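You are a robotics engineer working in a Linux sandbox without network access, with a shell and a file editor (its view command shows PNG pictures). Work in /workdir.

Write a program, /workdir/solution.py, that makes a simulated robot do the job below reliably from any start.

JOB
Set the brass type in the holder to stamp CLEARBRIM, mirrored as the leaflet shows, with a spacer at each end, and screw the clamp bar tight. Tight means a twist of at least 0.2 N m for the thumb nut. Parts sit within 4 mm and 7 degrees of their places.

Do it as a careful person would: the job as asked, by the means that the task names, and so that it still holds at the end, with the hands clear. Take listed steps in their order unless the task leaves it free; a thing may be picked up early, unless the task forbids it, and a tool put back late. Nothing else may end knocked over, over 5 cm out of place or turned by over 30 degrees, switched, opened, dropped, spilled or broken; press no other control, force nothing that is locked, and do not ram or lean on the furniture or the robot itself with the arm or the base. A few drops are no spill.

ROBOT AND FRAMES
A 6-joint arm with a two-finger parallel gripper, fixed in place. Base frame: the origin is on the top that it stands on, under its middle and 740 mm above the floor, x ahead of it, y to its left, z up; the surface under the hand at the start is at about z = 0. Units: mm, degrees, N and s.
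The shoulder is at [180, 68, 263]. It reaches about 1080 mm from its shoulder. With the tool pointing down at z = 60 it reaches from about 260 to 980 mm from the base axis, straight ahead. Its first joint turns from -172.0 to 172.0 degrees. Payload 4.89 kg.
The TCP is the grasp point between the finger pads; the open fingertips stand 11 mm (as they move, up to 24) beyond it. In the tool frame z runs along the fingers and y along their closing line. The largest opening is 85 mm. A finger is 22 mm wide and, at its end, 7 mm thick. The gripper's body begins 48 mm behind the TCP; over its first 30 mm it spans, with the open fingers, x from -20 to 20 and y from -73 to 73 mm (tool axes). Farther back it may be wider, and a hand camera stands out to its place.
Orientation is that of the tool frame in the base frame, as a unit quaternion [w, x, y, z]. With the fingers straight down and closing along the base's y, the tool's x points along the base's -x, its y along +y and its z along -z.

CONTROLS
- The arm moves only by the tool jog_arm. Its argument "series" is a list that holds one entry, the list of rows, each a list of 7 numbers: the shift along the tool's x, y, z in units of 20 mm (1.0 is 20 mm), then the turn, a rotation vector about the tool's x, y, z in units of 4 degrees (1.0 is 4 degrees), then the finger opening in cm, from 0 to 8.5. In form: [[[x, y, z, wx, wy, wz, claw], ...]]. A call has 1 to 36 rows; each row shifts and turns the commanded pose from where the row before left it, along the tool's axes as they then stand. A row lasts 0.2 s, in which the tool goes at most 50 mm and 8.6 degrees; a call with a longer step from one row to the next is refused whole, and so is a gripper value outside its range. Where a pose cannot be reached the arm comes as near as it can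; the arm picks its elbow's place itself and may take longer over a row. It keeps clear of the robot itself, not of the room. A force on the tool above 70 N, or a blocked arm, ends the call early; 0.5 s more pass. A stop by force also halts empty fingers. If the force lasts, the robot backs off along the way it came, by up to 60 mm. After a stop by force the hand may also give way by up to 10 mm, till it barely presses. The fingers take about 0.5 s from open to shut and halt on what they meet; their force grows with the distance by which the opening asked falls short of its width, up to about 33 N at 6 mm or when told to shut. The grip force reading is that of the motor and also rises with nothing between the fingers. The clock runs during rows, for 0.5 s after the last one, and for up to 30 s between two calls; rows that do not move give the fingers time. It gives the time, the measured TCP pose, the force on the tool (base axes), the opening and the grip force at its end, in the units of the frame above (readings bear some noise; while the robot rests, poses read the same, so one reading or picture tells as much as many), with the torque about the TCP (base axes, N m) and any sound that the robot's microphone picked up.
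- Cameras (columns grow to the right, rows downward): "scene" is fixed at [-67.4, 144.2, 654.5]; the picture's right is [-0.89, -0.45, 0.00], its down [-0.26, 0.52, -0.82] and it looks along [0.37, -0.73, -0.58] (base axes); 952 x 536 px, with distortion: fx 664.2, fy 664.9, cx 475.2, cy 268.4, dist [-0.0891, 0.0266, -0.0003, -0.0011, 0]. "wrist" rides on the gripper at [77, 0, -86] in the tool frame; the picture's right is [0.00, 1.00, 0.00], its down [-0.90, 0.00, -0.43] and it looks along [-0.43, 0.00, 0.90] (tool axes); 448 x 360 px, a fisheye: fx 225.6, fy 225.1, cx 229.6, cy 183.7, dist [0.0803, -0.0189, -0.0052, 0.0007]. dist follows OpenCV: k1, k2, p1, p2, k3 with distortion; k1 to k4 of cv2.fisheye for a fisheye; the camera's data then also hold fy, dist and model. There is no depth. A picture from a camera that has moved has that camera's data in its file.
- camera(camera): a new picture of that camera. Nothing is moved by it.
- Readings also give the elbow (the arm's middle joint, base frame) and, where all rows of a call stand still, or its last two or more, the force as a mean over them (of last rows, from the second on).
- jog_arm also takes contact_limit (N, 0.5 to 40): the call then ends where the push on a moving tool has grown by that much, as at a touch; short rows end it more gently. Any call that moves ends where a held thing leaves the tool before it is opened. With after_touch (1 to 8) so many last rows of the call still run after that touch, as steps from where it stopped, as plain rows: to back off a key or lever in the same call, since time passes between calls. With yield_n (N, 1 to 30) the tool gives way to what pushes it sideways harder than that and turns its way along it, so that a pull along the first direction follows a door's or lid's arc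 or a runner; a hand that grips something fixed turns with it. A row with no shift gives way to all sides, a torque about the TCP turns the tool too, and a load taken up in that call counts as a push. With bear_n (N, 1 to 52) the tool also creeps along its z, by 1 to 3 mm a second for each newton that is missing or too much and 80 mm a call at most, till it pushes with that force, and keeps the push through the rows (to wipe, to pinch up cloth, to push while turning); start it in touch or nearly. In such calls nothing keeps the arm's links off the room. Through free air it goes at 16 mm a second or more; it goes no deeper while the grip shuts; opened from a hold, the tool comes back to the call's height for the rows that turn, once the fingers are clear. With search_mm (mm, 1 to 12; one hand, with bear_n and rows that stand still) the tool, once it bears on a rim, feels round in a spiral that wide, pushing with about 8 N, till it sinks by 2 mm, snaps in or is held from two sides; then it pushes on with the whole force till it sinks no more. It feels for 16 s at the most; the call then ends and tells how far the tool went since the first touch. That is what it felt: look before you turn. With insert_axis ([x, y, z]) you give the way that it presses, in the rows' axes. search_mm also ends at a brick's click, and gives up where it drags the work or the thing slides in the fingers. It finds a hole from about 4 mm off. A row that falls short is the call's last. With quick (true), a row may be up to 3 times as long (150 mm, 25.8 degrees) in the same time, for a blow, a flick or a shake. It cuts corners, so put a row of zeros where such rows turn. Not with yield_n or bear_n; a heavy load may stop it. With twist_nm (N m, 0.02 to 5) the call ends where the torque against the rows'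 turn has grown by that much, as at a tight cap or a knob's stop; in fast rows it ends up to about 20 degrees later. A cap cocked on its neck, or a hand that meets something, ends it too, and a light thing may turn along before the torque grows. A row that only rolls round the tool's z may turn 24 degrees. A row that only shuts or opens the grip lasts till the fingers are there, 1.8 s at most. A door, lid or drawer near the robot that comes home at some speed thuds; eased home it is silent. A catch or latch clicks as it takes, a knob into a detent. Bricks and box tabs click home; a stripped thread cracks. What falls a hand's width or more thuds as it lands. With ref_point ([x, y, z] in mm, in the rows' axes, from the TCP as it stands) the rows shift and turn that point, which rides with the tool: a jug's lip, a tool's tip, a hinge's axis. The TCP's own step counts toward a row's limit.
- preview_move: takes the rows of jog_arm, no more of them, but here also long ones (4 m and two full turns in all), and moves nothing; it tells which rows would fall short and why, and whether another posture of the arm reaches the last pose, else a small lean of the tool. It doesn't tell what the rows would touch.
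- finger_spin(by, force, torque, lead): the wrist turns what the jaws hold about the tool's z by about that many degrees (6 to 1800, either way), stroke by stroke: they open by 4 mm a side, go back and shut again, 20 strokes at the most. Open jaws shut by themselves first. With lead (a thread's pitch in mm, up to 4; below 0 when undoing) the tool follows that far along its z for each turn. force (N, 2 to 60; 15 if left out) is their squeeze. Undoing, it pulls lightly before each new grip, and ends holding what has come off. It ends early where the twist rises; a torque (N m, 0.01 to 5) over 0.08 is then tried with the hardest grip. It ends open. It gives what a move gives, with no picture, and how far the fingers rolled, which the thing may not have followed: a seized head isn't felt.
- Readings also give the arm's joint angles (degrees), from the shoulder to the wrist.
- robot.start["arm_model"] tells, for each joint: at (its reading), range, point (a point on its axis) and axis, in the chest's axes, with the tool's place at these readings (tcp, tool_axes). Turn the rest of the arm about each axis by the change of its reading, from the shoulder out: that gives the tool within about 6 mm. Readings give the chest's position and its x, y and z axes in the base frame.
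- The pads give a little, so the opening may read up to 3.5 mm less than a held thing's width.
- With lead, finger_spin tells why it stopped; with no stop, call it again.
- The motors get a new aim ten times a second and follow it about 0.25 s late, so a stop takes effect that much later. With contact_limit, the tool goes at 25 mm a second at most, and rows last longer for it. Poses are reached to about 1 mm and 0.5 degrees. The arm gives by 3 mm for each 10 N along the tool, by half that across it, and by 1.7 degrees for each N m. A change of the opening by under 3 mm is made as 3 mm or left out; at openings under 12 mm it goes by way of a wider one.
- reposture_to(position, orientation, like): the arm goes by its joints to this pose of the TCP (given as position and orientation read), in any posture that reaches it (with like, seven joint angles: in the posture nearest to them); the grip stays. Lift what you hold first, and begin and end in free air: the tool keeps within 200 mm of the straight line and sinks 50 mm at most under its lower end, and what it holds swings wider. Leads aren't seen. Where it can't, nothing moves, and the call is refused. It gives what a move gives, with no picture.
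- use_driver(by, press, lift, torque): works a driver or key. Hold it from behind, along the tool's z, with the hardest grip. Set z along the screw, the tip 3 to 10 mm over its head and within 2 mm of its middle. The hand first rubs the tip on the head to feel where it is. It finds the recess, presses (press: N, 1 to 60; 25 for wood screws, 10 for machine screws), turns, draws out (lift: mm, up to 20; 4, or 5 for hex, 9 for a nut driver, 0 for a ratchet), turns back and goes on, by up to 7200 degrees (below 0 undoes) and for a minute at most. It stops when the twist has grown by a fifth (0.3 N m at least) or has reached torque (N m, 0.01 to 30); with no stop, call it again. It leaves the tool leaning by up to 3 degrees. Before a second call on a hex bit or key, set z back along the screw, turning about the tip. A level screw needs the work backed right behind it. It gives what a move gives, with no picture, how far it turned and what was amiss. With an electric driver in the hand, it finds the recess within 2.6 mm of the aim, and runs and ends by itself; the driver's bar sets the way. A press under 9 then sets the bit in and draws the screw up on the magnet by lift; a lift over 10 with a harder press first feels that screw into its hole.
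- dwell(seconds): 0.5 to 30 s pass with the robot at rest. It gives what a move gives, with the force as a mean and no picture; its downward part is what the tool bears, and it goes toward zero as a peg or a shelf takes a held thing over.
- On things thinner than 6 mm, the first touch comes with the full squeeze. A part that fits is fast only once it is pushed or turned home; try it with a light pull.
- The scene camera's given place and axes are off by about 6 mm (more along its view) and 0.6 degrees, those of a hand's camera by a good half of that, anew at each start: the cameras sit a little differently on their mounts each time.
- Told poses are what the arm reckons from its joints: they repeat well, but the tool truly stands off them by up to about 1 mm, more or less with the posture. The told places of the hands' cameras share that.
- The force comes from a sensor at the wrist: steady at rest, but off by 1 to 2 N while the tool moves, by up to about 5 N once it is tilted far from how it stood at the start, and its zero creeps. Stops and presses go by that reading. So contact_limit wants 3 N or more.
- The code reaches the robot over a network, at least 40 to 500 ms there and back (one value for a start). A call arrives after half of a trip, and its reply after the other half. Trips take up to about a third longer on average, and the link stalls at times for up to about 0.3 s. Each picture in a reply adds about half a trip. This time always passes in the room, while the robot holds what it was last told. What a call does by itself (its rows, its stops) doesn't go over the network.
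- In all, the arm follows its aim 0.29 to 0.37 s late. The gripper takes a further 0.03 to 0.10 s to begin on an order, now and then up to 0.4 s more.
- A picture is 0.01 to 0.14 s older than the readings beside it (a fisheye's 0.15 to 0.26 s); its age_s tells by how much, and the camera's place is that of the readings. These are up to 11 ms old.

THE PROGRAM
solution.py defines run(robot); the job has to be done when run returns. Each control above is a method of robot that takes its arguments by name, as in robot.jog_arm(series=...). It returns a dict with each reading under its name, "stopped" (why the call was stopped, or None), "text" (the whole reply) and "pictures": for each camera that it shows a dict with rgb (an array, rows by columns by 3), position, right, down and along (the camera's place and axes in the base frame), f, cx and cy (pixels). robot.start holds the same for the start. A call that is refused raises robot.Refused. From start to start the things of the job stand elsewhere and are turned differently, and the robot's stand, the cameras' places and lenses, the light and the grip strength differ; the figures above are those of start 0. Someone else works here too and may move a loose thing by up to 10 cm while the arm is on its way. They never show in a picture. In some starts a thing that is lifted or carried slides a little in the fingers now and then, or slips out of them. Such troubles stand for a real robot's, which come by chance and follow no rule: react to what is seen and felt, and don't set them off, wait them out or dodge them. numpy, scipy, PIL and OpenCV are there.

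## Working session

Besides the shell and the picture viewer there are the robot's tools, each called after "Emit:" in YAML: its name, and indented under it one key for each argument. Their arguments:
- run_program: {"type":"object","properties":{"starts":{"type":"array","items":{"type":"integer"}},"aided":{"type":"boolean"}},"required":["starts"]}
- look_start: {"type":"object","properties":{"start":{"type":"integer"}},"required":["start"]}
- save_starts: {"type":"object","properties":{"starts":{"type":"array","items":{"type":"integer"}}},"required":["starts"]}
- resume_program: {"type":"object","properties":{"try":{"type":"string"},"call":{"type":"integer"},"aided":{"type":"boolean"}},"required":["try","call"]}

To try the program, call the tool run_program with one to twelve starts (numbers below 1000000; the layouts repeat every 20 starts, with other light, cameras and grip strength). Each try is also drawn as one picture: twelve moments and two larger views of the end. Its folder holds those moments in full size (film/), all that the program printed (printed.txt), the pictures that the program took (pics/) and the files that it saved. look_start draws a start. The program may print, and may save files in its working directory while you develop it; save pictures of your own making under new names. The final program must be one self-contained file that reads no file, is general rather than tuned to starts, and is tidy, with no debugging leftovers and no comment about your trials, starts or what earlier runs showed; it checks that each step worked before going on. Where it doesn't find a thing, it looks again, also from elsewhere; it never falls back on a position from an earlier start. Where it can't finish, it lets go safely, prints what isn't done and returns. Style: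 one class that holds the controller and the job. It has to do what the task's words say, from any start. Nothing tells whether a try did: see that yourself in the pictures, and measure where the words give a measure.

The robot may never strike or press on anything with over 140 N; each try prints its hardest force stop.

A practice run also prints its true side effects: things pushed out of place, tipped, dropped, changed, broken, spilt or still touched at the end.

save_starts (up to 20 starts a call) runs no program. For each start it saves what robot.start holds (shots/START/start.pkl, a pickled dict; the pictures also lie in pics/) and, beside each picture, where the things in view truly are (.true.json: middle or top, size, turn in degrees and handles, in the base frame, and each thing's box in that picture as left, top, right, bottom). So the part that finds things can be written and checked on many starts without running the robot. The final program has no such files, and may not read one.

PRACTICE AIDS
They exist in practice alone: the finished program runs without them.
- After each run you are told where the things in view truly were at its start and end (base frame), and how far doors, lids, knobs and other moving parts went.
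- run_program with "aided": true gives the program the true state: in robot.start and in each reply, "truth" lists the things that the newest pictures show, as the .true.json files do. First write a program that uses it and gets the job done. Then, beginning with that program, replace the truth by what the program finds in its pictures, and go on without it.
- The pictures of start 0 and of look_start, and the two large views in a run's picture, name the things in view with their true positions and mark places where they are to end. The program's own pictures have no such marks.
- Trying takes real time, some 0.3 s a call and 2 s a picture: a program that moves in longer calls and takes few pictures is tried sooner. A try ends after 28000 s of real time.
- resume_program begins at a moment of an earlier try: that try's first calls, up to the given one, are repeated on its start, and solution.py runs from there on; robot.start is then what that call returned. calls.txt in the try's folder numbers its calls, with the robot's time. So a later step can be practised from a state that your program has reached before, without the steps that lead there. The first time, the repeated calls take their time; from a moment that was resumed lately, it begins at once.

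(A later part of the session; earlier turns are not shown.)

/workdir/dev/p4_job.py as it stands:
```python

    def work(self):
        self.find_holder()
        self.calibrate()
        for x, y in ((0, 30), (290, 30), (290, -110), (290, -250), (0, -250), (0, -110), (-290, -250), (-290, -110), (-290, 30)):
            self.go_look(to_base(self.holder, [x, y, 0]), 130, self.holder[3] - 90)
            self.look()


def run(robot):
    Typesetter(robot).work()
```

```bash
cd /workdir/dev; ls; cat build.sh; cat p1_head.py
```

```text
base.py
build.sh
cam.py
geo.py
geo2.py
geo5.pkl
glyphfit.py
m0.png
m1.png
mont.py
p1_head.py
p2_scan.py
p3_arm.py
p4_job.py
sol.py
t1.py
t2.py
t3.py
t4.py
wrap.py
z.png
z2.png
#!/bin/bash
cd /workdir/dev; cat p1_head.py p2_scan.py p3_arm.py p4_job.py > sol.py
if [ "$1" = final ]; then cp sol.py ../solution.py; else cat sol.py $1 wrap.py > ../solution.py; fi
python3 -m py_compile ../solution.py
"""Sets the brass type for a word in the hot foil holder and screws the clamp bar down.

Units are mm, degrees and N. A pose is [x, y, z of the foot, yaw] in the base frame.
The holder's own x runs to the right as seen from its open front, its y towards its back wall.
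"""
import itertools
import math
from types import SimpleNamespace as Record

import cv2
import numpy as np
from scipy.ndimage import map_coordinates, maximum_filter
from scipy.optimize import least_squares
from scipy.spatial.transform import Rotation

WORD = "CLEARBRIM"

# Holder, in its own frame.
PLATE_HALF, PLATE_TOP = (169.5, 41.6), 14.0
SLOT_END, SLOT_BACK, SLOT_FRONT, SLOT_FLOOR = 94.7, 20.1, -1.8, 17.8
WALL_END, WALL_BACK, WALL_TOP = 107.0, 32.2, 27.0
STUD_X, STUD_Y, STUD_TOP = 128.8, -15.0, 38.0

# Width, depth and height of the loose things.
TYPE_WIDTH = dict(A=20, B=17, C=18, E=16, I=12, L=15, M=23, P=16, R=17, T=19)
SIZE = {letter: (width, 21.0, 23.0) for letter, width in TYPE_WIDTH.items()}
SIZE.update(spacer=(16.0, 21.0, 19.0), nut=(25.6, 25.6, 13.0), bar=(297.0, 26.0, 12.0))

# Hand and arm. The "tip" is the point between the ends of the nearly shut fingers.
TIP, FINGER_HALF = 24.0, 11.0
LENS_AT = np.array([77.0, 0.0, -85.0])
ARM_LENGTH, WRIST_LINK, WRIST_TO_TIP, WRIST_RANGE = 806.0, 100.0, 266.0, 170.0
UP = np.array([0.0, 0.0, 1.0])


def arc(x, y, rx, ry, start, end, steps=8):
    angles = np.radians(np.linspace(start, end, steps + 1))
    return list(zip(x + rx * np.cos(angles), y + ry * np.sin(angles)))


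def bowl(stem, reach, top, bottom, rx):
    """The belly of a mirrored B, P or R."""
    return [(stem, top), *arc(reach + rx, (top + bottom) / 2, rx, (top - bottom) / 2, 90, 270), (stem, bottom)]


# Centre lines of the mirrored letters, as they stand in the holder.
STROKES = {
    "A": [[(-7.4, -8.3), (-0.45, 7), (0.45, 7), (7.4, -8.3)], [(-4.5, -2.9), (4.5, -2.9)]],
    "B": [[(5.5, -7), *bowl(5.5, -4.5, 7, 0.3, 4.1)], bowl(5.5, -5.5, 0.3, -7, 4.1)],
    "C": [arc(-0.8, 0, 6.8, 7, -149, 149, 16)],
    "E": [[(-6.6, 7), (5, 7), (5, -7), (-6.6, -7)], [(5, 0), (-4.6, 0)]],
    "I": [[(0, -8.6), (0, 8.6)]],
    "L": [[(4.5, 8.6), (4.5, -7), (-6.1, -7)]],
    "M": [[(-8.4, -8.6), (-8.4, 7.1), (-7.6, 7.1), (0, -3.4), (7.6, 7.1), (8.4, 7.1), (8.4, -8.6)]],
    "P": [[(4.8, -8.6), *bowl(4.8, -4.9, 7, -1.1, 4.1)]],
    "R": [[(5.5, -8.6), *bowl(5.5, -5.4, 7, -0.6, 4.5)], [(0.3, -0.6), (-6.5, -7.9)]],
    "T": [[(-7.8, 7), (7.8, 7)], [(0, 7), (0, -8.6)]],
}


# ---------------------------------------------------------------- geometry

def wrap(angle, period=360.0):
    return (angle + period / 2) % period - period / 2


def spin(yaw):
    c, s = math.cos(math.radians(yaw)), math.sin(math.radians(yaw))
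    return np.array([[c, -s, 0.0], [s, c, 0.0], [0.0, 0.0, 1.0]])


def turn(degrees):
    """Matrix of a rotation vector."""
    return Rotation.from_rotvec(degrees, degrees=True).as_matrix()


def turn_between(first, second):
    """Rotation vector that leads from the first axes to the second, in the first ones."""
    return Rotation.from_matrix(first.T @ second).as_rotvec(degrees=True)


def pointing_down(yaw):
    """Tool axes with the fingers down and the camera on the side of the given yaw."""
    return spin(yaw) @ np.diag([1.0, -1.0, -1.0])


def yaw_of(axes):
    return math.degrees(math.atan2(axes[0, 1], -axes[1, 1]))


def to_base(pose, points):
    return np.asarray(points, float) @ spin(pose[3]).T + pose[:3]


def to_local(pose, points):
    return (np.asarray(points, float) - pose[:3]) @ spin(pose[3])


def grid(half_x, half_y, step, z=0.0):
    """Level points around the origin, with x along the columns and y along the rows."""
    nx, ny = int(half_x / step), int(half_y / step)
    x, y = np.meshgrid(np.arange(-nx, nx + 1) * step, np.arange(-ny, ny + 1) * step)
    return np.stack([x, y, np.full(x.shape, float(z))], -1)


def within(points, half_x, y_from, y_to):
    return (abs(points[..., 0]) <= half_x) & (points[..., 1] >= y_from) & (points[..., 1] <= y_to)


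# ---------------------------------------------------------------- cameras

def read_picture(picture):
    left, _, right = np.linalg.svd(np.array([picture["right"], picture["down"], picture["along"]], float).T)
    return Record(rgb=np.asarray(picture["rgb"], np.float32), origin=np.array(picture["position"], float),
                  axes=left @ right, focal=np.array([picture["f"], picture.get("fy", picture["f"])]),
                  centre=np.array([picture["cx"], picture["cy"]]), dist=np.array(picture.get("dist", [0.0] * 5)),
                  fisheye=picture.get("model") == "fisheye", tip=None)


def changed(record, **fields):
    return Record(**{**vars(record), **fields})


def remounted(view, mount):
    """The view with its camera shifted and turned along its own axes."""
    return changed(view, origin=view.origin + view.axes @ mount[:3], axes=view.axes @ turn(mount[3:]))


def project(view, points):
    q = (points - view.origin) @ view.axes
    k = view.dist
    if view.fisheye:
        radius = np.hypot(q[..., 0], q[..., 1]) + 1e-9
        angle = np.arctan2(radius, q[..., 2])
        s = angle ** 2
        flat = q[..., :2] * (angle * (1 + s * (k[0] + s * (k[1] + s * (k[2] + s * k[3])))) / radius)[..., None]
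    else:
        x, y = np.moveaxis(np.clip(q[..., :2] / np.maximum(q[..., 2:], 1.0), -1.3, 1.3), -1, 0)
        s = x * x + y * y
        gain = 1 + s * (k[0] + s * (k[1] + s * k[4]))
        flat = np.stack([x * gain + 2 * k[2] * x * y + k[3] * (s + 2 * x * x),
                         y * gain + 2 * k[3] * x * y + k[2] * (s + 2 * y * y)], -1)
    return flat * view.focal + view.centre


def in_sight(view, points):
    """Which points lie in the picture and are not hidden by the hand."""
    pixels = project(view, points)
    seen = (pixels > 3).all(-1) & (pixels < np.array(view.rgb.shape[1::-1]) - 4).all(-1)
    if view.tip is None:
        return seen
    lens = (view.origin - view.tip) @ view.tool
    ray = (points - view.origin) @ view.tool
    inward = np.maximum(-ray[..., 0], 1e-6)
    last = np.minimum(np.minimum((lens[0] + FINGER_HALF) / inward, (1.5 - lens[2]) / np.maximum(ray[..., 2], 1e-6)), 1)
    fingers = (lens[0] - last * inward < FINGER_HALF + 1.5) & (abs(lens[1] + last * ray[..., 1]) > view.gap / 2 - 1)
    inside = np.linalg.norm((pixels - view.centre) / view.focal, axis=-1) < 1.1
    return seen & inside & ~fingers & (inward < 1.5 * ray[..., 2])


def colours_at(view, pixels):
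    rows_columns = [pixels[..., 1], pixels[..., 0]]
    return np.stack([map_coordinates(view.rgb[..., c], rows_columns, order=1, mode="nearest") for c in range(3)], -1)


def tones(view, points):
    """Brightness, redness and blueness at the points, as logarithms relative to the green bench."""
    logs = np.log(colours_at(view, project(view, points)) + 8)
    logs -= bench_colour(view)
    return logs.mean(-1), logs[..., 0] - logs[..., 1], logs[..., 2] - logs[..., 1]


def bench_colour(view):
    logs = np.log(view.rgb[::4, ::4].reshape(-1, 3) + 8)
    green = logs[:, 1] - logs[:, [0, 2]].max(1)
    return np.median(logs[green >= np.percentile(green, 85)], 0)


# ---------------------------------------------------------------- outlines

def line(start, end, count, outer_only=False):
    """Points on an edge, each with its direction; the body lies to the left of it.

    An outer_only edge is used only where the side under it faces away from the camera.
    """
    start, end = np.array(start, float), np.array(end, float)
    along = (end - start) / np.linalg.norm(end - start)
    return [[*(start + (end - start) * (i + 0.5) / count), *along, outer_only] for i in range(count)]


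def circle(x, y, z, radius, count, outer_only=False):
    return [[x + radius * math.cos(a), y + radius * math.sin(a), z, -math.sin(a), math.cos(a), 0, outer_only]
            for a in np.arange(count) * 2 * math.pi / count]


def rectangle(half_x, half_y, z, count_x, count_y, outer_only=False):
    x, y = half_x - 1.5, half_y - 1.5
    return (line((-x, -half_y, z), (x, -half_y, z), count_x, outer_only)
            + line((half_x, -y, z), (half_x, y, z), count_y, outer_only)
            + line((x, half_y, z), (-x, half_y, z), count_x, outer_only)
            + line((-half_x, y, z), (-half_x, -y, z), count_y, outer_only))


def holder_outline():
    (x, y), plate, wall = PLATE_HALF, PLATE_TOP - 0.35, WALL_TOP - 0.6
    rows = line((-x, -y, plate), (x, -y, plate), 28, True)
    rows += line((WALL_END - 4, WALL_BACK, wall), (4 - WALL_END, WALL_BACK, wall), 20, True)
    rows += line((-90, SLOT_BACK + 0.35, wall), (90, SLOT_BACK + 0.35, wall), 20)
    rows += line((-85, SLOT_FRONT, SLOT_FLOOR - 1.4), (85, SLOT_FRONT, SLOT_FLOOR - 1.4), 16)
    for side in (-1, 1):
        rows += line((side * x, -side * (y - 4), plate), (side * x, side * (y - 4), plate), 10, True)
        rows += line((side * 143 + 22, y, plate), (side * 143 - 22, y, plate), 6, True)
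        rows += line((side * WALL_END, 15 - 13 * side, wall), (side * WALL_END, 15 + 13 * side, wall), 8, True)
        rows += line((side * (SLOT_END + 0.5), 2, wall), (side * (SLOT_END + 0.5), 17, wall), 8)
        for screw_y in (-31, 31):
            rows += circle(side * 159.7, screw_y, PLATE_TOP + 0.7, 4.4, 12)
    return rows


OUTLINE = {
    "holder": np.array(holder_outline()),
    "bar": np.array(rectangle(148.4, 12.9, 11.8, 50, 8, True)
                    + circle(-STUD_X, 0, 12, 3.6, 16) + circle(STUD_X, 0, 12, 3.6, 16)),
    "nut": np.array(circle(0, 0, 13, 12.6, 32) + circle(0, 0, 13, 3.1, 12)),
    "spacer": np.array(rectangle(8, 10.5, 19, 8, 10)),
}


def find_edges(view, outline, pose, reach):
    """Looks for the outline's edges up to reach pixels from where the pose puts them."""
    points, along = to_base(pose, outline[:, :3]), outline[:, 3:6] @ spin(pose[3]).T
    side_shows = ((view.origin - points) * np.cross(along, UP)).sum(1) > 0
    usable = in_sight(view, points) & ~(side_shows & (outline[:, 6] > 0))
    pixels = project(view, points[usable])
    tangent = project(view, points[usable] + 0.5 * along[usable]) - pixels
    tangent /= np.linalg.norm(tangent, axis=1, keepdims=True)
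    normal = tangent[:, ::-1] * [-1, 1]
    steps = np.arange(-reach - 0.75, reach + 0.76, 0.25)
    across = pixels[:, None] + normal[:, None] * steps[:, None]
    profile = sum(colours_at(view, across + k * tangent[:, None]) for k in (-0.8, 0, 0.8)) / 3
    slope = np.linalg.norm(profile[:, 6:] - profile[:, :-6], axis=-1)
    steps, rows = steps[3:-3], np.arange(len(pixels))
    peaks = (slope[:, 1:-1] >= slope[:, :-2]) & (slope[:, 1:-1] > slope[:, 2:])
    merit = peaks * slope[:, 1:-1] * np.exp(-(steps[1:-1] / reach) ** 2)
    best = merit.argmax(1) + 1
    before, top, after = (slope[rows, best + k] for k in (-1, 0, 1))
    offset = steps[best] + np.clip(0.125 * (after - before) / (2 * top - before - after + 1e-9), -0.25, 0.25)
    found = peaks.any(1) & (top > 5 + 0.05 * profile.mean((1, 2)))
    return Record(points=outline[usable, :3][found], pixels=(pixels + normal * offset[:, None])[found],
                  normal=normal[found], sought=len(pixels))


def edge_errors(view, edges, pose):
    return ((project(view, to_base(pose, edges.points)) - edges.pixels) * edges.normal).sum(1)


def fit_outline(views, outline, pose, reaches=(4, 2.5, 1.5), z_play=0.01):
    """Moves the pose onto the edges in the views; also gives the share of the edges that agree."""
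    first = np.array(pose, float)
    for reach in reaches:
        edges = [find_edges(view, outline, pose, reach) for view in views]
        anchor = np.array([*pose[:2], first[2], pose[3]])

        def errors(step):
            misses = [edge_errors(view, found, anchor + step) for view, found in zip(views, edges)]
            return np.concatenate([*misses, step * [0.02, 0.02, 0, 0.02], np.full(16, 0.2 * step[2] / z_play)])

        result = least_squares(errors, np.zeros(4), loss="cauchy", f_scale=0.25 * reach, max_nfev=20)
        pose = anchor + result.x
    return pose, np.sum(abs(result.fun[:-20]) < 0.7) / max(sum(found.sought for found in edges), 12)


# ---------------------------------------------------------------- searching

def holder_pattern(step):
    points = grid(PLATE_HALF[0] + 20, PLATE_HALF[1] + 20, step)
    plate = within(points, PLATE_HALF[0], -PLATE_HALF[1], PLATE_HALF[1])
    dark = 0.45 * within(points, WALL_END, SLOT_FRONT, WALL_BACK) + 0.55 * within(points, SLOT_END, SLOT_FRONT, SLOT_BACK)
    return np.dstack([plate, dark]).astype(np.float32)


def holder_features(view, points):
    light, red, blue = tones(view, points)
    grey = np.clip(np.minimum(red, blue) / 0.18, 0, 1)
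    around = cv2.GaussianBlur(light * grey, None, 7) / (cv2.GaussianBlur(grey, None, 7) + 0.05)
    return np.dstack([grey, grey * np.clip(1.5 * (around - light) + 0.2, 0, 1)])


def bar_pattern(step):
    return within(grid(170, 30, step), 148.5, -13, 13).astype(np.float32)


def bar_features(view, points):
    _, red, blue = tones(view, points)
    return np.clip((blue - red - 0.2) / 0.4, 0, 1)[..., None]


def search_pattern(view, features, pattern, middle, radius, step, yaws):
    """Best match of a pattern in the view as seen from above, at the height of middle: (score, pose)."""
    points = grid(radius, radius, step) + middle
    image = (features(view, points) * in_sight(view, points)[..., None]).astype(np.float32)
    half, best = (len(points) - 1) / 2, (-1.0, None)
    for yaw in yaws:
        turned = cv2.warpAffine(image, cv2.getRotationMatrix2D((half, half), yaw, 1), image.shape[:2])
        turned += np.indices(turned.shape).sum(0) % 2 * np.float32(0.1)
        _, score, _, corner = cv2.minMaxLoc(cv2.matchTemplate(turned, pattern, cv2.TM_CCOEFF_NORMED))
        if score > best[0]:
            at = (np.array(corner) + (np.array(pattern.shape[1::-1]) - 1) / 2 - half) * step
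            best = score, np.array([*to_base([*middle, yaw], [*at, 0])[:2], 0.0, yaw])
    return best


def search_holder(view, middle, radius, step, yaws):
    return search_pattern(view, holder_features, holder_pattern(step), [*middle[:2], SLOT_FLOOR], radius, step, yaws)


def search_bar(view, middle, radius, z=0.0):
    score, pose = search_pattern(view, bar_features, bar_pattern(3), [*middle[:2], z + 10], radius, 3, range(0, 180, 3))
    return score, pose + [0, 0, z, 0]
```

```bash
cd /workdir/dev; cat p2_scan.py; cat p3_arm.py; cat p4_job.py; cat wrap.py
```

```text
# ---------------------------------------------------------------- small parts

def ink(letter, points, blur):
    """How far each point of the type's face belongs to the raised letter, from 0 to 1."""
    distance = np.full(points.shape[:-1], np.inf)
    for stroke in STROKES[letter]:
        for i, (start, end) in enumerate(zip(stroke, stroke[1:])):
            length = math.dist(start, end)
            heading = math.degrees(math.atan2(end[1] - start[1], end[0] - start[0]))
            along, aside, _ = np.moveaxis(to_local(np.array([*start, 0, heading]), points), -1, 0)
            piece = np.hypot(along - np.clip(along, 0, length), aside) - 1.6
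            piece = np.maximum(piece, -along) if i == 0 else piece
            piece = np.maximum(piece, along - length) if i == len(stroke) - 2 else piece
            distance = np.minimum(distance, piece)
    return 1 / (1 + np.exp(distance / blur))


def standard(values):
    values = values - values.mean()
    return values / (np.linalg.norm(values) + 1e-6)


def fit_letter(views, letter, pose, z_play=0.01):
    """Moves the pose onto the letter in the views; also gives the correlation with it."""
    face = grid(TYPE_WIDTH[letter] / 2 - 1.3, 9.2, 0.65, 23).reshape(-1, 3)
    pose = np.array(pose, float)
    samples = []
    for view in views:
        seen = face[in_sight(view, to_base(pose, face))]
        if len(seen) < 0.6 * len(face):
            return pose, 0.0
        blur = 0.55 * np.linalg.norm(view.origin - pose[:3]) / view.focal[0]
        samples.append((view, view.rgb.mean(2), seen, standard(ink(letter, seen, blur))))

    def errors(step):
        misses = []
        for view, grey, seen, wanted in samples:
            pixels = project(view, to_base(pose + step, seen))
            misses.append(standard(map_coordinates(grey, pixels.T[::-1], order=1, mode="nearest")) - wanted)
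        return np.concatenate([*misses, [0.08 * step[2] / z_play]])

    result = least_squares(errors, np.zeros(4), x_scale=[1, 1, 1, 5], max_nfev=25, xtol=1e-3, ftol=1e-4)
    return pose + result.x, 1 - np.sum(result.fun[:-1] ** 2) / (2 * len(views))


def fit_thing(views, kind, pose, z_play=0.01):
    if kind in STROKES:
        return fit_letter(views, kind, pose, z_play)
    return fit_outline(views, OUTLINE[kind], pose, z_play=z_play)


def peaks_of(score, least, spacing):
    return [tuple(at) for at in np.argwhere((score >= maximum_filter(score, spacing)) & (score > least))]


def letter_guesses(light, step):
    """Places in a picture from above that look like a letter: (row, column), letter, yaw."""
    patch = grid(10, 10, step)
    disc = (np.linalg.norm(patch, axis=-1) < 9.6).astype(np.float32)
    image = np.exp(0.5 * light).astype(np.float32)
    mean = cv2.filter2D(image, -1, disc / disc.sum())
    spread = np.sqrt(np.maximum(cv2.filter2D(image * image, -1, disc) - disc.sum() * mean ** 2, 0) + 0.004 * disc.sum())
    scores, yaws = [], []
    for letter, width in TYPE_WIDTH.items():
        score, best_yaw = np.zeros_like(image), np.zeros_like(image)
        for yaw in range(0, 360, 12):
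            face = patch @ spin(yaw)
            shape = np.where(abs(face[..., 0]) < width / 2 - 1, ink(letter, face, 0.6), 0.35)
            kernel = standard((shape - shape[disc > 0].mean()) * disc).astype(np.float32)
            match = cv2.filter2D(image, -1, kernel) / spread
            best_yaw[match > score] = yaw
            score = np.maximum(score, match)
        scores.append(score)
        yaws.append(best_yaw)
    scores, yaws = np.array(scores), np.array(yaws)
    for row, column in peaks_of(scores.max(0), 0.55, int(12 / step)):
        top, left = max(row - 3, 0), max(column - 3, 0)
        near = scores[:, top:row + 4, left:column + 4]
        for k in np.argsort(-near.max((1, 2)))[:3]:
            at = tuple(np.unravel_index(near[k].argmax(), near[k].shape) + np.array([top, left]))
            yield at, list(TYPE_WIDTH)[k], float(yaws[k][at])


def nut_guesses(light, step):
    radius = np.linalg.norm(grid(20, 20, step), axis=-1)
    disc, ring = radius < 11, (radius > 15) & (radius < 20)
    contrast = cv2.filter2D(light, -1, ring / ring.sum() - disc / disc.sum())
    return [(at, "nut", 0.0) for at in peaks_of(contrast, 0.35, int(20 / step))]


def spacer_guesses(light, red, step):
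    """Places where a rectangle of a spacer's size has an edge on all four sides."""
    slopes = [np.gradient(cv2.GaussianBlur(image, None, 0.7)) for image in (light, 2 * red)]
    patch = grid(14, 14, step)
    score, best_yaw = np.zeros_like(light), np.zeros_like(light)
    for yaw in range(0, 180, 10):
        local, sides = patch @ spin(yaw), []
        for axis, half in enumerate((8.0, 10.5)):
            dx, dy, _ = spin(yaw)[:, axis]
            slope = np.minimum(np.hypot(*(dx * by_column + dy * by_row for by_row, by_column in slopes)), 0.15)
            for side in (-half, half):
                kernel = np.exp(-(local[..., axis] - side) ** 2) * (abs(local[..., 1 - axis]) < 17 - half)
                sides.append(cv2.filter2D(slope, -1, kernel / kernel.sum()))
        match = np.min(sides, 0) + np.mean(sides, 0)
        best_yaw[match > score] = yaw
        score = np.maximum(score, match)
    return [(at, "spacer", float(best_yaw[at])) for at in peaks_of(score, 0.12, int(8 / step))]


def supports(holder, place):
    """The heights at which a part may stand at this place."""
    local = to_local(holder, place)
    heights = [] if within(local, PLATE_HALF[0] + 3, -PLATE_HALF[1] - 3, PLATE_HALF[1] + 3) else [0.0]
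    if within(local, SLOT_END, SLOT_FRONT, SLOT_BACK):
        heights += [SLOT_FLOOR]
    elif within(local, PLATE_HALF[0], -PLATE_HALF[1], PLATE_HALF[1]):
        heights += [PLATE_TOP]
    if within(local, 150, STUD_Y - 13, WALL_BACK):
        heights += [WALL_TOP]
    return heights


def looks_of(view, kind, pose):
    width, depth, height = SIZE[kind]
    if kind in STROKES:
        face = grid(width / 2 - 1.5, 9, 0.8, height)
        raised = ink(kind, face, 0.3)
        light, red, blue = tones(view, to_base(pose, face))
        rim = tones(view, to_base(pose, np.array(rectangle(width / 2, depth / 2, 21, 10, 10))[:, :3]))
        return dict(contrast=light[raised > 0.8].mean() - light[raised < 0.1].mean(), red=red.mean(),
                    rim=np.mean(rim[1] - rim[2]), yellow=np.mean((red - blue)[raised > 0.8]))
    light, red, blue = tones(view, to_base(pose, grid(width / 2 - 2.5, depth / 2 - 2.5, 1, height) if kind == "spacer" else np.array(circle(0, 0, height, 8, 30))[:, :3]))
    return dict(light=light.mean(), spread=light.std(), red=red.mean(), blue=blue.mean())


def scan(view, holder):
    """The upright small parts that a wrist picture shows."""
    level, step = 22.0, 1.2
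    height = view.origin[2] - level
    frame = np.array([*view.origin[:2], level, yaw_of(view.tool)])
    points = to_base(frame, grid(0.62 * height, height, step) - [0.2 * height, 0, 0])
    seen = in_sight(view, points)
    light, red, _ = tones(view, points)
    inner = cv2.erode(seen.astype(np.uint8), np.ones((13, 13)), borderValue=0) > 0
    things = []
    for at, kind, yaw in [*letter_guesses(light, step), *nut_guesses(light, step), *spacer_guesses(light, red, step)]:
        if not inner[at] or to_local(holder, points[at])[1] > 190:
            continue
        for foot in (0.0, PLATE_TOP, SLOT_FLOOR, WALL_TOP):
            top = view.origin + (points[at] - view.origin) * (view.origin[2] - holder[2] - foot - SIZE[kind][2]) / height
            if foot in supports(holder, top):
                pose, score = fit_thing([view], kind, [*top[:2], holder[2] + foot, frame[3] + yaw])
                things.append(Record(kind=kind, pose=pose, score=score, looks=looks_of(view, kind, pose)))
    return things


class Typesetter:
    """Drives the arm and does the job."""

    def __init__(self, robot):
        self.robot = robot
        self.accept(robot.start)
        self.aim, self.aim_axes, self.gap = self.tip, self.axes, robot.start["finger_gap"]
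        model = robot.start["arm_model"]
        self.hub = np.array(robot.start["chest position"]) + model["point"][0]
        self.arm_offset = float(np.dot(np.subtract(model["tcp"], model["point"][0]), model["axis"][1]))
        self.lens_axes = self.axes.T @ read_picture(robot.start["pictures"]["wrist"]).axes
        self.lens_at, self.lens_bias, self.mount = LENS_AT, np.zeros(3), np.zeros(6)
        self.holder = None
        self.things = []

    # ------------------------------------------------------------ motion

    def accept(self, reply):
        w, x, y, z = reply["orientation"]
        self.reply = reply
        self.axes = Rotation.from_quat([x, y, z, w]).as_matrix()
        self.tip = np.array(reply["position"], float) + TIP * self.axes[:, 2]
        return reply

    def heading(self, tip):
        """Direction of the arm's plane for this tip, and how far out in it the tip lies."""
        x, y = tip[:2] - self.hub[:2]
        out = math.sqrt(max(x * x + y * y - self.arm_offset ** 2, 1.0))
        return math.degrees(math.atan2(y, x) - math.atan2(self.arm_offset, out)), out

    def wrist_angle(self, tip, yaw):
        return wrap(self.heading(tip)[0] - yaw + 180)

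    def lean_needed(self, tip):
        """By how many degrees the fingers have to point outwards to reach this tip."""
        out = self.heading(tip)[1]
        for lean in range(25):
            c, s = math.cos(math.radians(lean)), math.sin(math.radians(lean))
            if math.hypot(out - WRIST_TO_TIP * s - WRIST_LINK * c,
                          tip[2] + WRIST_TO_TIP * c - WRIST_LINK * s - self.hub[2]) <= ARM_LENGTH:
                break
        return lean

    def hand_axes(self, tip, yaw):
        """Tool axes nearest to pointing down at this yaw that the arm can take at this tip."""
        wrist = self.wrist_angle(tip, yaw)
        yaw += wrist - np.clip(wrist, -WRIST_RANGE, WRIST_RANGE)
        return turn(-self.lean_needed(tip) * spin(self.heading(tip)[0])[:, 1]) @ pointing_down(yaw)

    def rows_to(self, tip, axes, stride):
        """Rows along a straight line; the hand turns the way round that the wrist allows."""
        swing = wrap(self.heading(tip)[0] - self.heading(self.aim)[0])
        swing -= self.wrist_angle(tip, yaw_of(axes)) - self.wrist_angle(self.aim, yaw_of(self.aim_axes))
        tilt = turn_between(self.aim_axes, spin(-swing) @ axes)
        count = math.ceil(max(np.linalg.norm(tip - self.aim) / stride, (abs(swing) + np.linalg.norm(tilt)) / 8, 1))
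        frames = [spin(swing * i / count) @ self.aim_axes @ turn(tilt * i / count) for i in range(count + 1)]
        places = [self.aim + (tip - self.aim) * i / count - TIP * frames[i][:, 2] for i in range(count + 1)]
        return [[*((places[i + 1] - places[i]) @ frames[i] / 20).tolist(),
                 *(turn_between(frames[i], frames[i + 1]) / 4).tolist(), self.gap / 10] for i in range(count)]

    def move(self, tip, axes=None, stride=40.0, touch=None):
        """Moves the tip; with touch, only till it meets that force. Tells whether it was stopped."""
        tip, axes = np.array(tip, float), self.aim_axes if axes is None else axes
        rows = self.rows_to(tip, axes, stride)
        options = {} if touch is None else {"contact_limit": touch}
        for first in range(0, len(rows), 36):
            if self.accept(self.robot.jog_arm(series=[rows[first:first + 36]], **options))["stopped"]:
                self.aim, self.aim_axes = self.tip, self.axes
                return True
        trust = 1.0 if np.linalg.norm(self.tip - tip) > 3 else 0.4 if np.linalg.norm(tip - self.aim) > 30 else 0.0
        self.aim = tip + trust * (self.tip - tip)
        self.aim_axes = axes @ turn(trust * turn_between(axes, self.axes))
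        return False

    def open_to(self, gap):
        self.gap = float(gap)
        self.move(self.aim)
        return self.reply["finger_gap"]

    def travel(self, tip, axes, stride=40.0, level=50.0):
        """Goes up, across and down. The hand never swings round near the cards behind the holder."""
        tip = np.array(tip, float)
        level = max(level, tip[2])
        if self.aim[2] < level - 1.5:
            self.move([*self.aim[:2], level], self.risen_axes(level), stride)
        level = max(level, self.aim[2]) if self.holder is None else level
        goal = np.array([*tip[:2], level])
        if self.holder is not None and np.linalg.norm(turn_between(self.aim_axes, axes)) > 20:
            for end, facing in ((self.aim, self.aim_axes), (goal, axes)):
                x, y, z = to_local(self.holder, end)
                if y > 70:
                    self.move(to_base(self.holder, [x, 60, z]), facing, stride)
        stopped = self.move(goal, axes, stride)
        if stopped or level - tip[2] > 0.5 and self.move(tip, axes, stride):
            raise RuntimeError("the arm met something on its way")

    def risen_axes(self, level):
        """The hand's axes, leaning further where the arm would not reach straight up to the level."""
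        more = self.lean_needed(np.array([*self.aim[:2], level])) - self.lean_needed(self.aim)
        return turn(-max(more, 0) * spin(self.heading(self.aim)[0])[:, 1]) @ self.aim_axes

    # ------------------------------------------------------------ looking

    def raw_look(self):
        view = read_picture(self.robot.camera(camera="wrist")["pictures"]["wrist"])
        return changed(view, gap=self.reply["finger_gap"], told_tip=self.tip, told_axes=self.axes)

    def calibrated(self, view, mount=None):
        origin, tool = view.origin - self.lens_bias, view.axes @ self.lens_axes.T
        view = changed(view, origin=origin, tool=tool, tip=origin + tool @ (TIP * UP - self.lens_at))
        return remounted(view, self.mount if mount is None else mount)

    def look(self):
        return self.calibrated(self.raw_look())

    def go_look(self, place, height, yaw):
        """Takes the hand to where its camera is over the place, with the tip at that height."""
        tip = np.array([*place[:2], height]) - LENS_AT[0] * spin(yaw)[:, 0]
        self.travel(tip, self.hand_axes(tip, yaw))

    def find_holder(self):
        """Finds the holder roughly from afar and confirms it with the wrist camera."""
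        high = max(self.aim[2], 300.0)
        self.move([*self.aim[:2], high], self.risen_axes(high))
        self.open_to(40)
        scene = read_picture(self.robot.start["pictures"]["scene"])
        middle = scene.origin - scene.axes[:, 2] * scene.origin[2] / scene.axes[2, 2]
        for swing in (0, 30, -30, 15):
            if swing:
                out = middle[:2] - self.hub[:2]
                aside = spin(swing) @ np.array([*out * 480 / np.linalg.norm(out), 0]) + [*self.hub[:2], high]
                self.travel(aside, self.hand_axes(aside, self.heading(aside)[0] + 180))
                scene = read_picture(self.robot.camera(camera="scene")["pictures"]["scene"])
            score, pose = max((search_holder(view, middle, 700, 4, range(0, 360, 4)) for view in (scene, self.look())),
                              key=lambda found: found[0])
            if score < 0.62:
                continue
            self.go_look(pose, high, pose[3] - 90)
            score, pose = search_holder(self.look(), pose, 260, 2, pose[3] + np.array([*range(-6, 7), *range(174, 187)]))
            if score > 0.7:
                self.holder = pose
                return
        raise RuntimeError("the holder was not found")

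    def calibrate(self):
        """Finds the holder's exact pose together with how the wrist camera sits on its mount."""
        shots = []
        for side, x, y, height in ((-90, 0, -10, 130), (-90, -125, -25, 50), (-90, 125, -25, 50),
                                   (90, 125, 25, 50), (90, -125, 25, 50), (90, 0, 10, 130)):
            self.go_look(to_base(self.holder, [x, y, 0]), height, self.holder[3] + side)
            shots.append(self.raw_look())
        self.fit_lens(shots)
        self.fit_mount(shots, (8, 6, 4, 2.5, 1.5))
        return shots

    def fit_lens(self, shots):
        """The told camera place is the told hand's plus a fixed part and a bias in the base frame."""
        self.lens_axes = Rotation.from_matrix([shot.told_axes.T @ shot.axes for shot in shots]).mean().as_matrix()
        terms = [np.hstack([shot.axes @ self.lens_axes.T, np.eye(3)]) for shot in shots]
        offsets = [shot.origin - shot.told_tip + TIP * shot.told_axes[:, 2] - term[:, :3] @ LENS_AT
                   for shot, term in zip(shots, terms)]
        both = np.linalg.lstsq(np.vstack([*terms, 0.1 * np.eye(6)]), np.concatenate([*offsets, np.zeros(6)]))[0]
        self.lens_at, self.lens_bias = LENS_AT + both[:3], both[3:]

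    def fit_mount(self, shots, reaches):
        for reach in reaches:
            edges = [find_edges(self.calibrated(shot), OUTLINE["holder"], self.holder, reach) for shot in shots]

            def errors(values):
                pose = np.array([*values[:2], self.holder[2], values[2]])
                misses = [edge_errors(self.calibrated(shot, values[3:]), found, pose) for shot, found in zip(shots, edges)]
                return np.concatenate([*misses, values[3:] * np.repeat([0.1, 1.0], 3)])

            result = least_squares(errors, [*self.holder[[0, 1, 3]], *self.mount], loss="cauchy", f_scale=0.25 * reach)
            self.holder[[0, 1, 3]], self.mount = result.x[:3], result.x[3:]
        return np.mean(abs(result.fun) < 0.7)

    def work(self):
        self.find_holder()
        self.calibrate()
        for x, y in ((0, 30), (290, 30), (290, -110), (290, -250), (0, -250), (0, -110), (-290, -250), (-290, -110), (-290, 30)):
            self.go_look(to_base(self.holder, [x, y, 0]), 130, self.holder[3] - 90)
            self.look()


def run(robot):
    Typesetter(robot).work()


# ======== development wrapper ========
def run(robot):
    import pickle, traceback, time as _t
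    np.set_printoptions(suppress=True, precision=2, linewidth=200)
    logf = open('log.txt', 'w'); calls = []; views = []
    def log(*a): print(*a, file=logf, flush=True)
    class Proxy:
        start = robot.start; Refused = robot.Refused
        def __getattr__(s, name):
            def call(**kw):
                r = getattr(robot, name)(**kw); calls.append(name)
                if name != 'camera' and 'position' in r:
                    log('   #%d %s%s t=%.0f' % (len(calls), name, {k: v for k, v in kw.items() if k != 'series'} or '', r['time']), r['position'], 'F', r['ft_force'], 'gap', r['finger_gap'], (r['stopped'] or '')[:70],
                        {k: r[k] for k in r if k not in ('stopped', 'text', 'time', 'position', 'orientation', 'ft_force', 'torque', 'finger_gap', 'gripper_force', 'joint angles', 'elbow', 'chest position', 'chest axes', 'truth', 'pictures', 'mean force', "joints allow a turn about the tool's z of")} or '')
                return r
            return call
    def short(v):
        if isinstance(v, Record): return '<%s>' % ' '.join(short(getattr(v, k)) for k in ('kind', 'pose', 'score') if hasattr(v, k))
        if isinstance(v, (list, tuple)): return '[' + ' '.join(short(x) for x in v) + ']'
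        if isinstance(v, np.ndarray): return str(v) if v.ndim == 1 else 'M'
        if isinstance(v, float): return '%.2f' % v
        return str(v)
    quiet = ('accept heading wrist_angle lean_needed hand_axes rows_to move open_to travel risen_axes calibrated look raw_look go_look ' + globals().get('QUIET', '')).split()
    def trace(name, f):
        def g(self, *a, **k):
            log('>', name, short(a), k or '')
            r = f(self, *a, **k)
            log('<', name, short(r))
            return r
        return g
    for name, f in list(vars(Typesetter).items()):
        if callable(f) and not name.startswith('__') and name not in quiet and not isinstance(f, staticmethod): setattr(Typesetter, name, trace(name, f))
    raw = Typesetter.raw_look
    def raw_look(self):
        v = raw(self); views.append(dict(vars(v), rgb=v.rgb.astype(np.uint8), call=len(calls))); log('   #%d view %d' % (len(calls), len(views) - 1)); return v
    Typesetter.raw_look = raw_look
    job = Typesetter(Proxy())
    try:
        getattr(job, globals().get('ENTRY', 'work'))()
    except Exception:
        log(traceback.format_exc()); print(traceback.format_exc()[-600:])
    log('holder', job.holder, 'mount', job.mount, 'bias', job.lens_bias, 'at', job.lens_at, 'cpu', _t.process_time())
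    pickle.dump(dict(views=views, truth=robot.start.get('truth'), state={k: getattr(job, k) for k in ('holder', 'mount', 'lens_bias', 'lens_at', 'lens_axes')}), open('rec.pkl', 'wb'))
```

```bash
cd /workdir/dev; sed -i 's/self.aim, self.aim_axes, self.gap = self.tip, self.axes, robot.start\["finger_gap"\]/self.aim, self.aim_axes, self.gap = self.tip, self.axes, min(robot.start["finger_gap"], 85.0)/' p3_arm.py; ./build.sh; cat mont.py; ls /workdir/shots/5/pics; python3 -c "
import json
print(json.dumps(json.load(open('/workdir/shots/5/pics/000_scene.true.json')))[:3000])"
```

```text
import sys, pickle, cv2, numpy as np
def mont(ims, cols, scale=1.0, out='dev/z.png'):
    ims=[cv2.resize(i,None,fx=scale,fy=scale,interpolation=cv2.INTER_CUBIC if scale>=1 else cv2.INTER_AREA) if scale!=1 else i for i in ims]
    ims=[i if i.ndim==3 else cv2.cvtColor(i,cv2.COLOR_GRAY2RGB) for i in ims]
    h=max(i.shape[0] for i in ims); w=max(i.shape[1] for i in ims)
    ims=[cv2.copyMakeBorder(i,0,h-i.shape[0],0,w-i.shape[1],cv2.BORDER_CONSTANT) for i in ims]
    while len(ims)%cols: ims.append(ims[0]*0)
    cv2.imwrite(out,np.vstack([np.hstack(ims[i:i+cols]) for i in range(0,len(ims),cols)])[...,::-1])
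000_scene.json
000_scene.png
000_scene.true.json
000_wrist.json
000_wrist.png
000_wrist.true.json
{"time_s": 0.0, "things": [{"name": "end spacer", "centre": [760.0, -327.0, 10.0], "size": [16.0, 21.0, 19.0], "yaw": 177.0, "tilt": 0, "foot_top_z": [0.0, 19.0], "box": [408, 185, 420, 202]}, {"name": "letter c type", "centre": [457.0, -90.0, 12.0], "size": [18.0, 21.0, 23.0], "yaw": -107.0, "tilt": 0, "foot_top_z": [0.0, 23.0], "box": [610, 286, 626, 301]}, {"name": "letter l type", "centre": [779.0, -60.0, 12.0], "size": [15.0, 21.0, 23.0], "yaw": 159.0, "tilt": 0, "foot_top_z": [0.0, 23.0], "box": [422, 340, 434, 356]}, {"name": "letter e type", "centre": [837.0, -227.0, 12.0], "size": [16.0, 21.0, 23.0], "yaw": -13.0, "tilt": 0, "foot_top_z": [0.0, 23.0], "box": [372, 248, 384, 264]}, {"name": "letter a type", "centre": [845.0, -324.0, 12.0], "size": [20.0, 21.0, 23.0], "yaw": -58.0, "tilt": 0, "foot_top_z": [0.0, 23.0], "box": [356, 193, 374, 213]}, {"name": "letter r type", "centre": [506.0, -139.0, 12.0], "size": [17.0, 21.0, 23.0], "yaw": -169.0, "tilt": 0, "foot_top_z": [0.0, 23.0], "box": [574, 262, 591, 280]}, {"name": "letter b type", "centre": [624.0, -159.0, 12.0], "size": [17.0, 21.0, 23.0], "yaw": -166.0, "tilt": 0, "foot_top_z": [0.0, 23.0], "box": [503, 262, 518, 280]}, {"name": "letter r type", "centre": [422.0, -174.0, 12.0], "size": [17.0, 21.0, 23.0], "yaw": 154.0, "tilt": 0, "foot_top_z": [0.0, 23.0], "box": [618, 233, 634, 250]}, {"name": "letter i type", "centre": [738.0, -163.0, 12.0], "size": [12.0, 21.0, 23.0], "yaw": 5.0, "tilt": 0, "foot_top_z": [0.0, 23.0], "box": [437, 274, 448, 290]}, {"name": "letter m type", "centre": [569.0, -175.0, 12.0], "size": [23.0, 21.0, 23.0], "yaw": -173.0, "tilt": 0, "foot_top_z": [0.0, 23.0], "box": [532, 247, 551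, 266]}, {"name": "end spacer", "centre": [348.0, -113.0, 10.0], "size": [16.0, 21.0, 19.0], "yaw": -155.0, "tilt": 0, "foot_top_z": [0.0, 19.0], "box": [668, 260, 686, 278]}, {"name": "clamp bar", "centre": [595.0, 25.0, 6.0], "size": [297.0, 26.0, 12.0], "yaw": 130.0, "tilt": 0, "foot_top_z": [0.0, 12.0], "box": [474, 314, 633, 446]}, {"name": "thumb nut", "centre": [374.0, -274.0, 7.0], "size": [26.0, 26.0, 13.0], "yaw": -80.0, "tilt": 0, "foot_top_z": [0.0, 13.0], "box": [629, 176, 645, 192]}, {"name": "thumb nut", "centre": [900.0, -186.0, 7.0], "size": [26.0, 26.0, 13.0], "yaw": 40.0, "tilt": 0, "foot_top_z": [0.0, 13.0], "box": [336, 279, 352, 294]}, {"name": "letter t type", "centre": [375.0, -195.0, 12.0], "size": [19.0, 21.0, 23.0], "yaw": -180.0, "tilt": 0, "foot_top_z": [0.0, 23.0], "box": [641, 217, 658, 234]}, {"name": "letter p type", "centre": [687.0, -135.0, 12.0], "size": [16.0, 21.0, 23.0], "yaw": 176.0, "tilt": 0, "foot_top_z": [0.0, 23.0], "box": [471, 285, 482, 301]}]}
```

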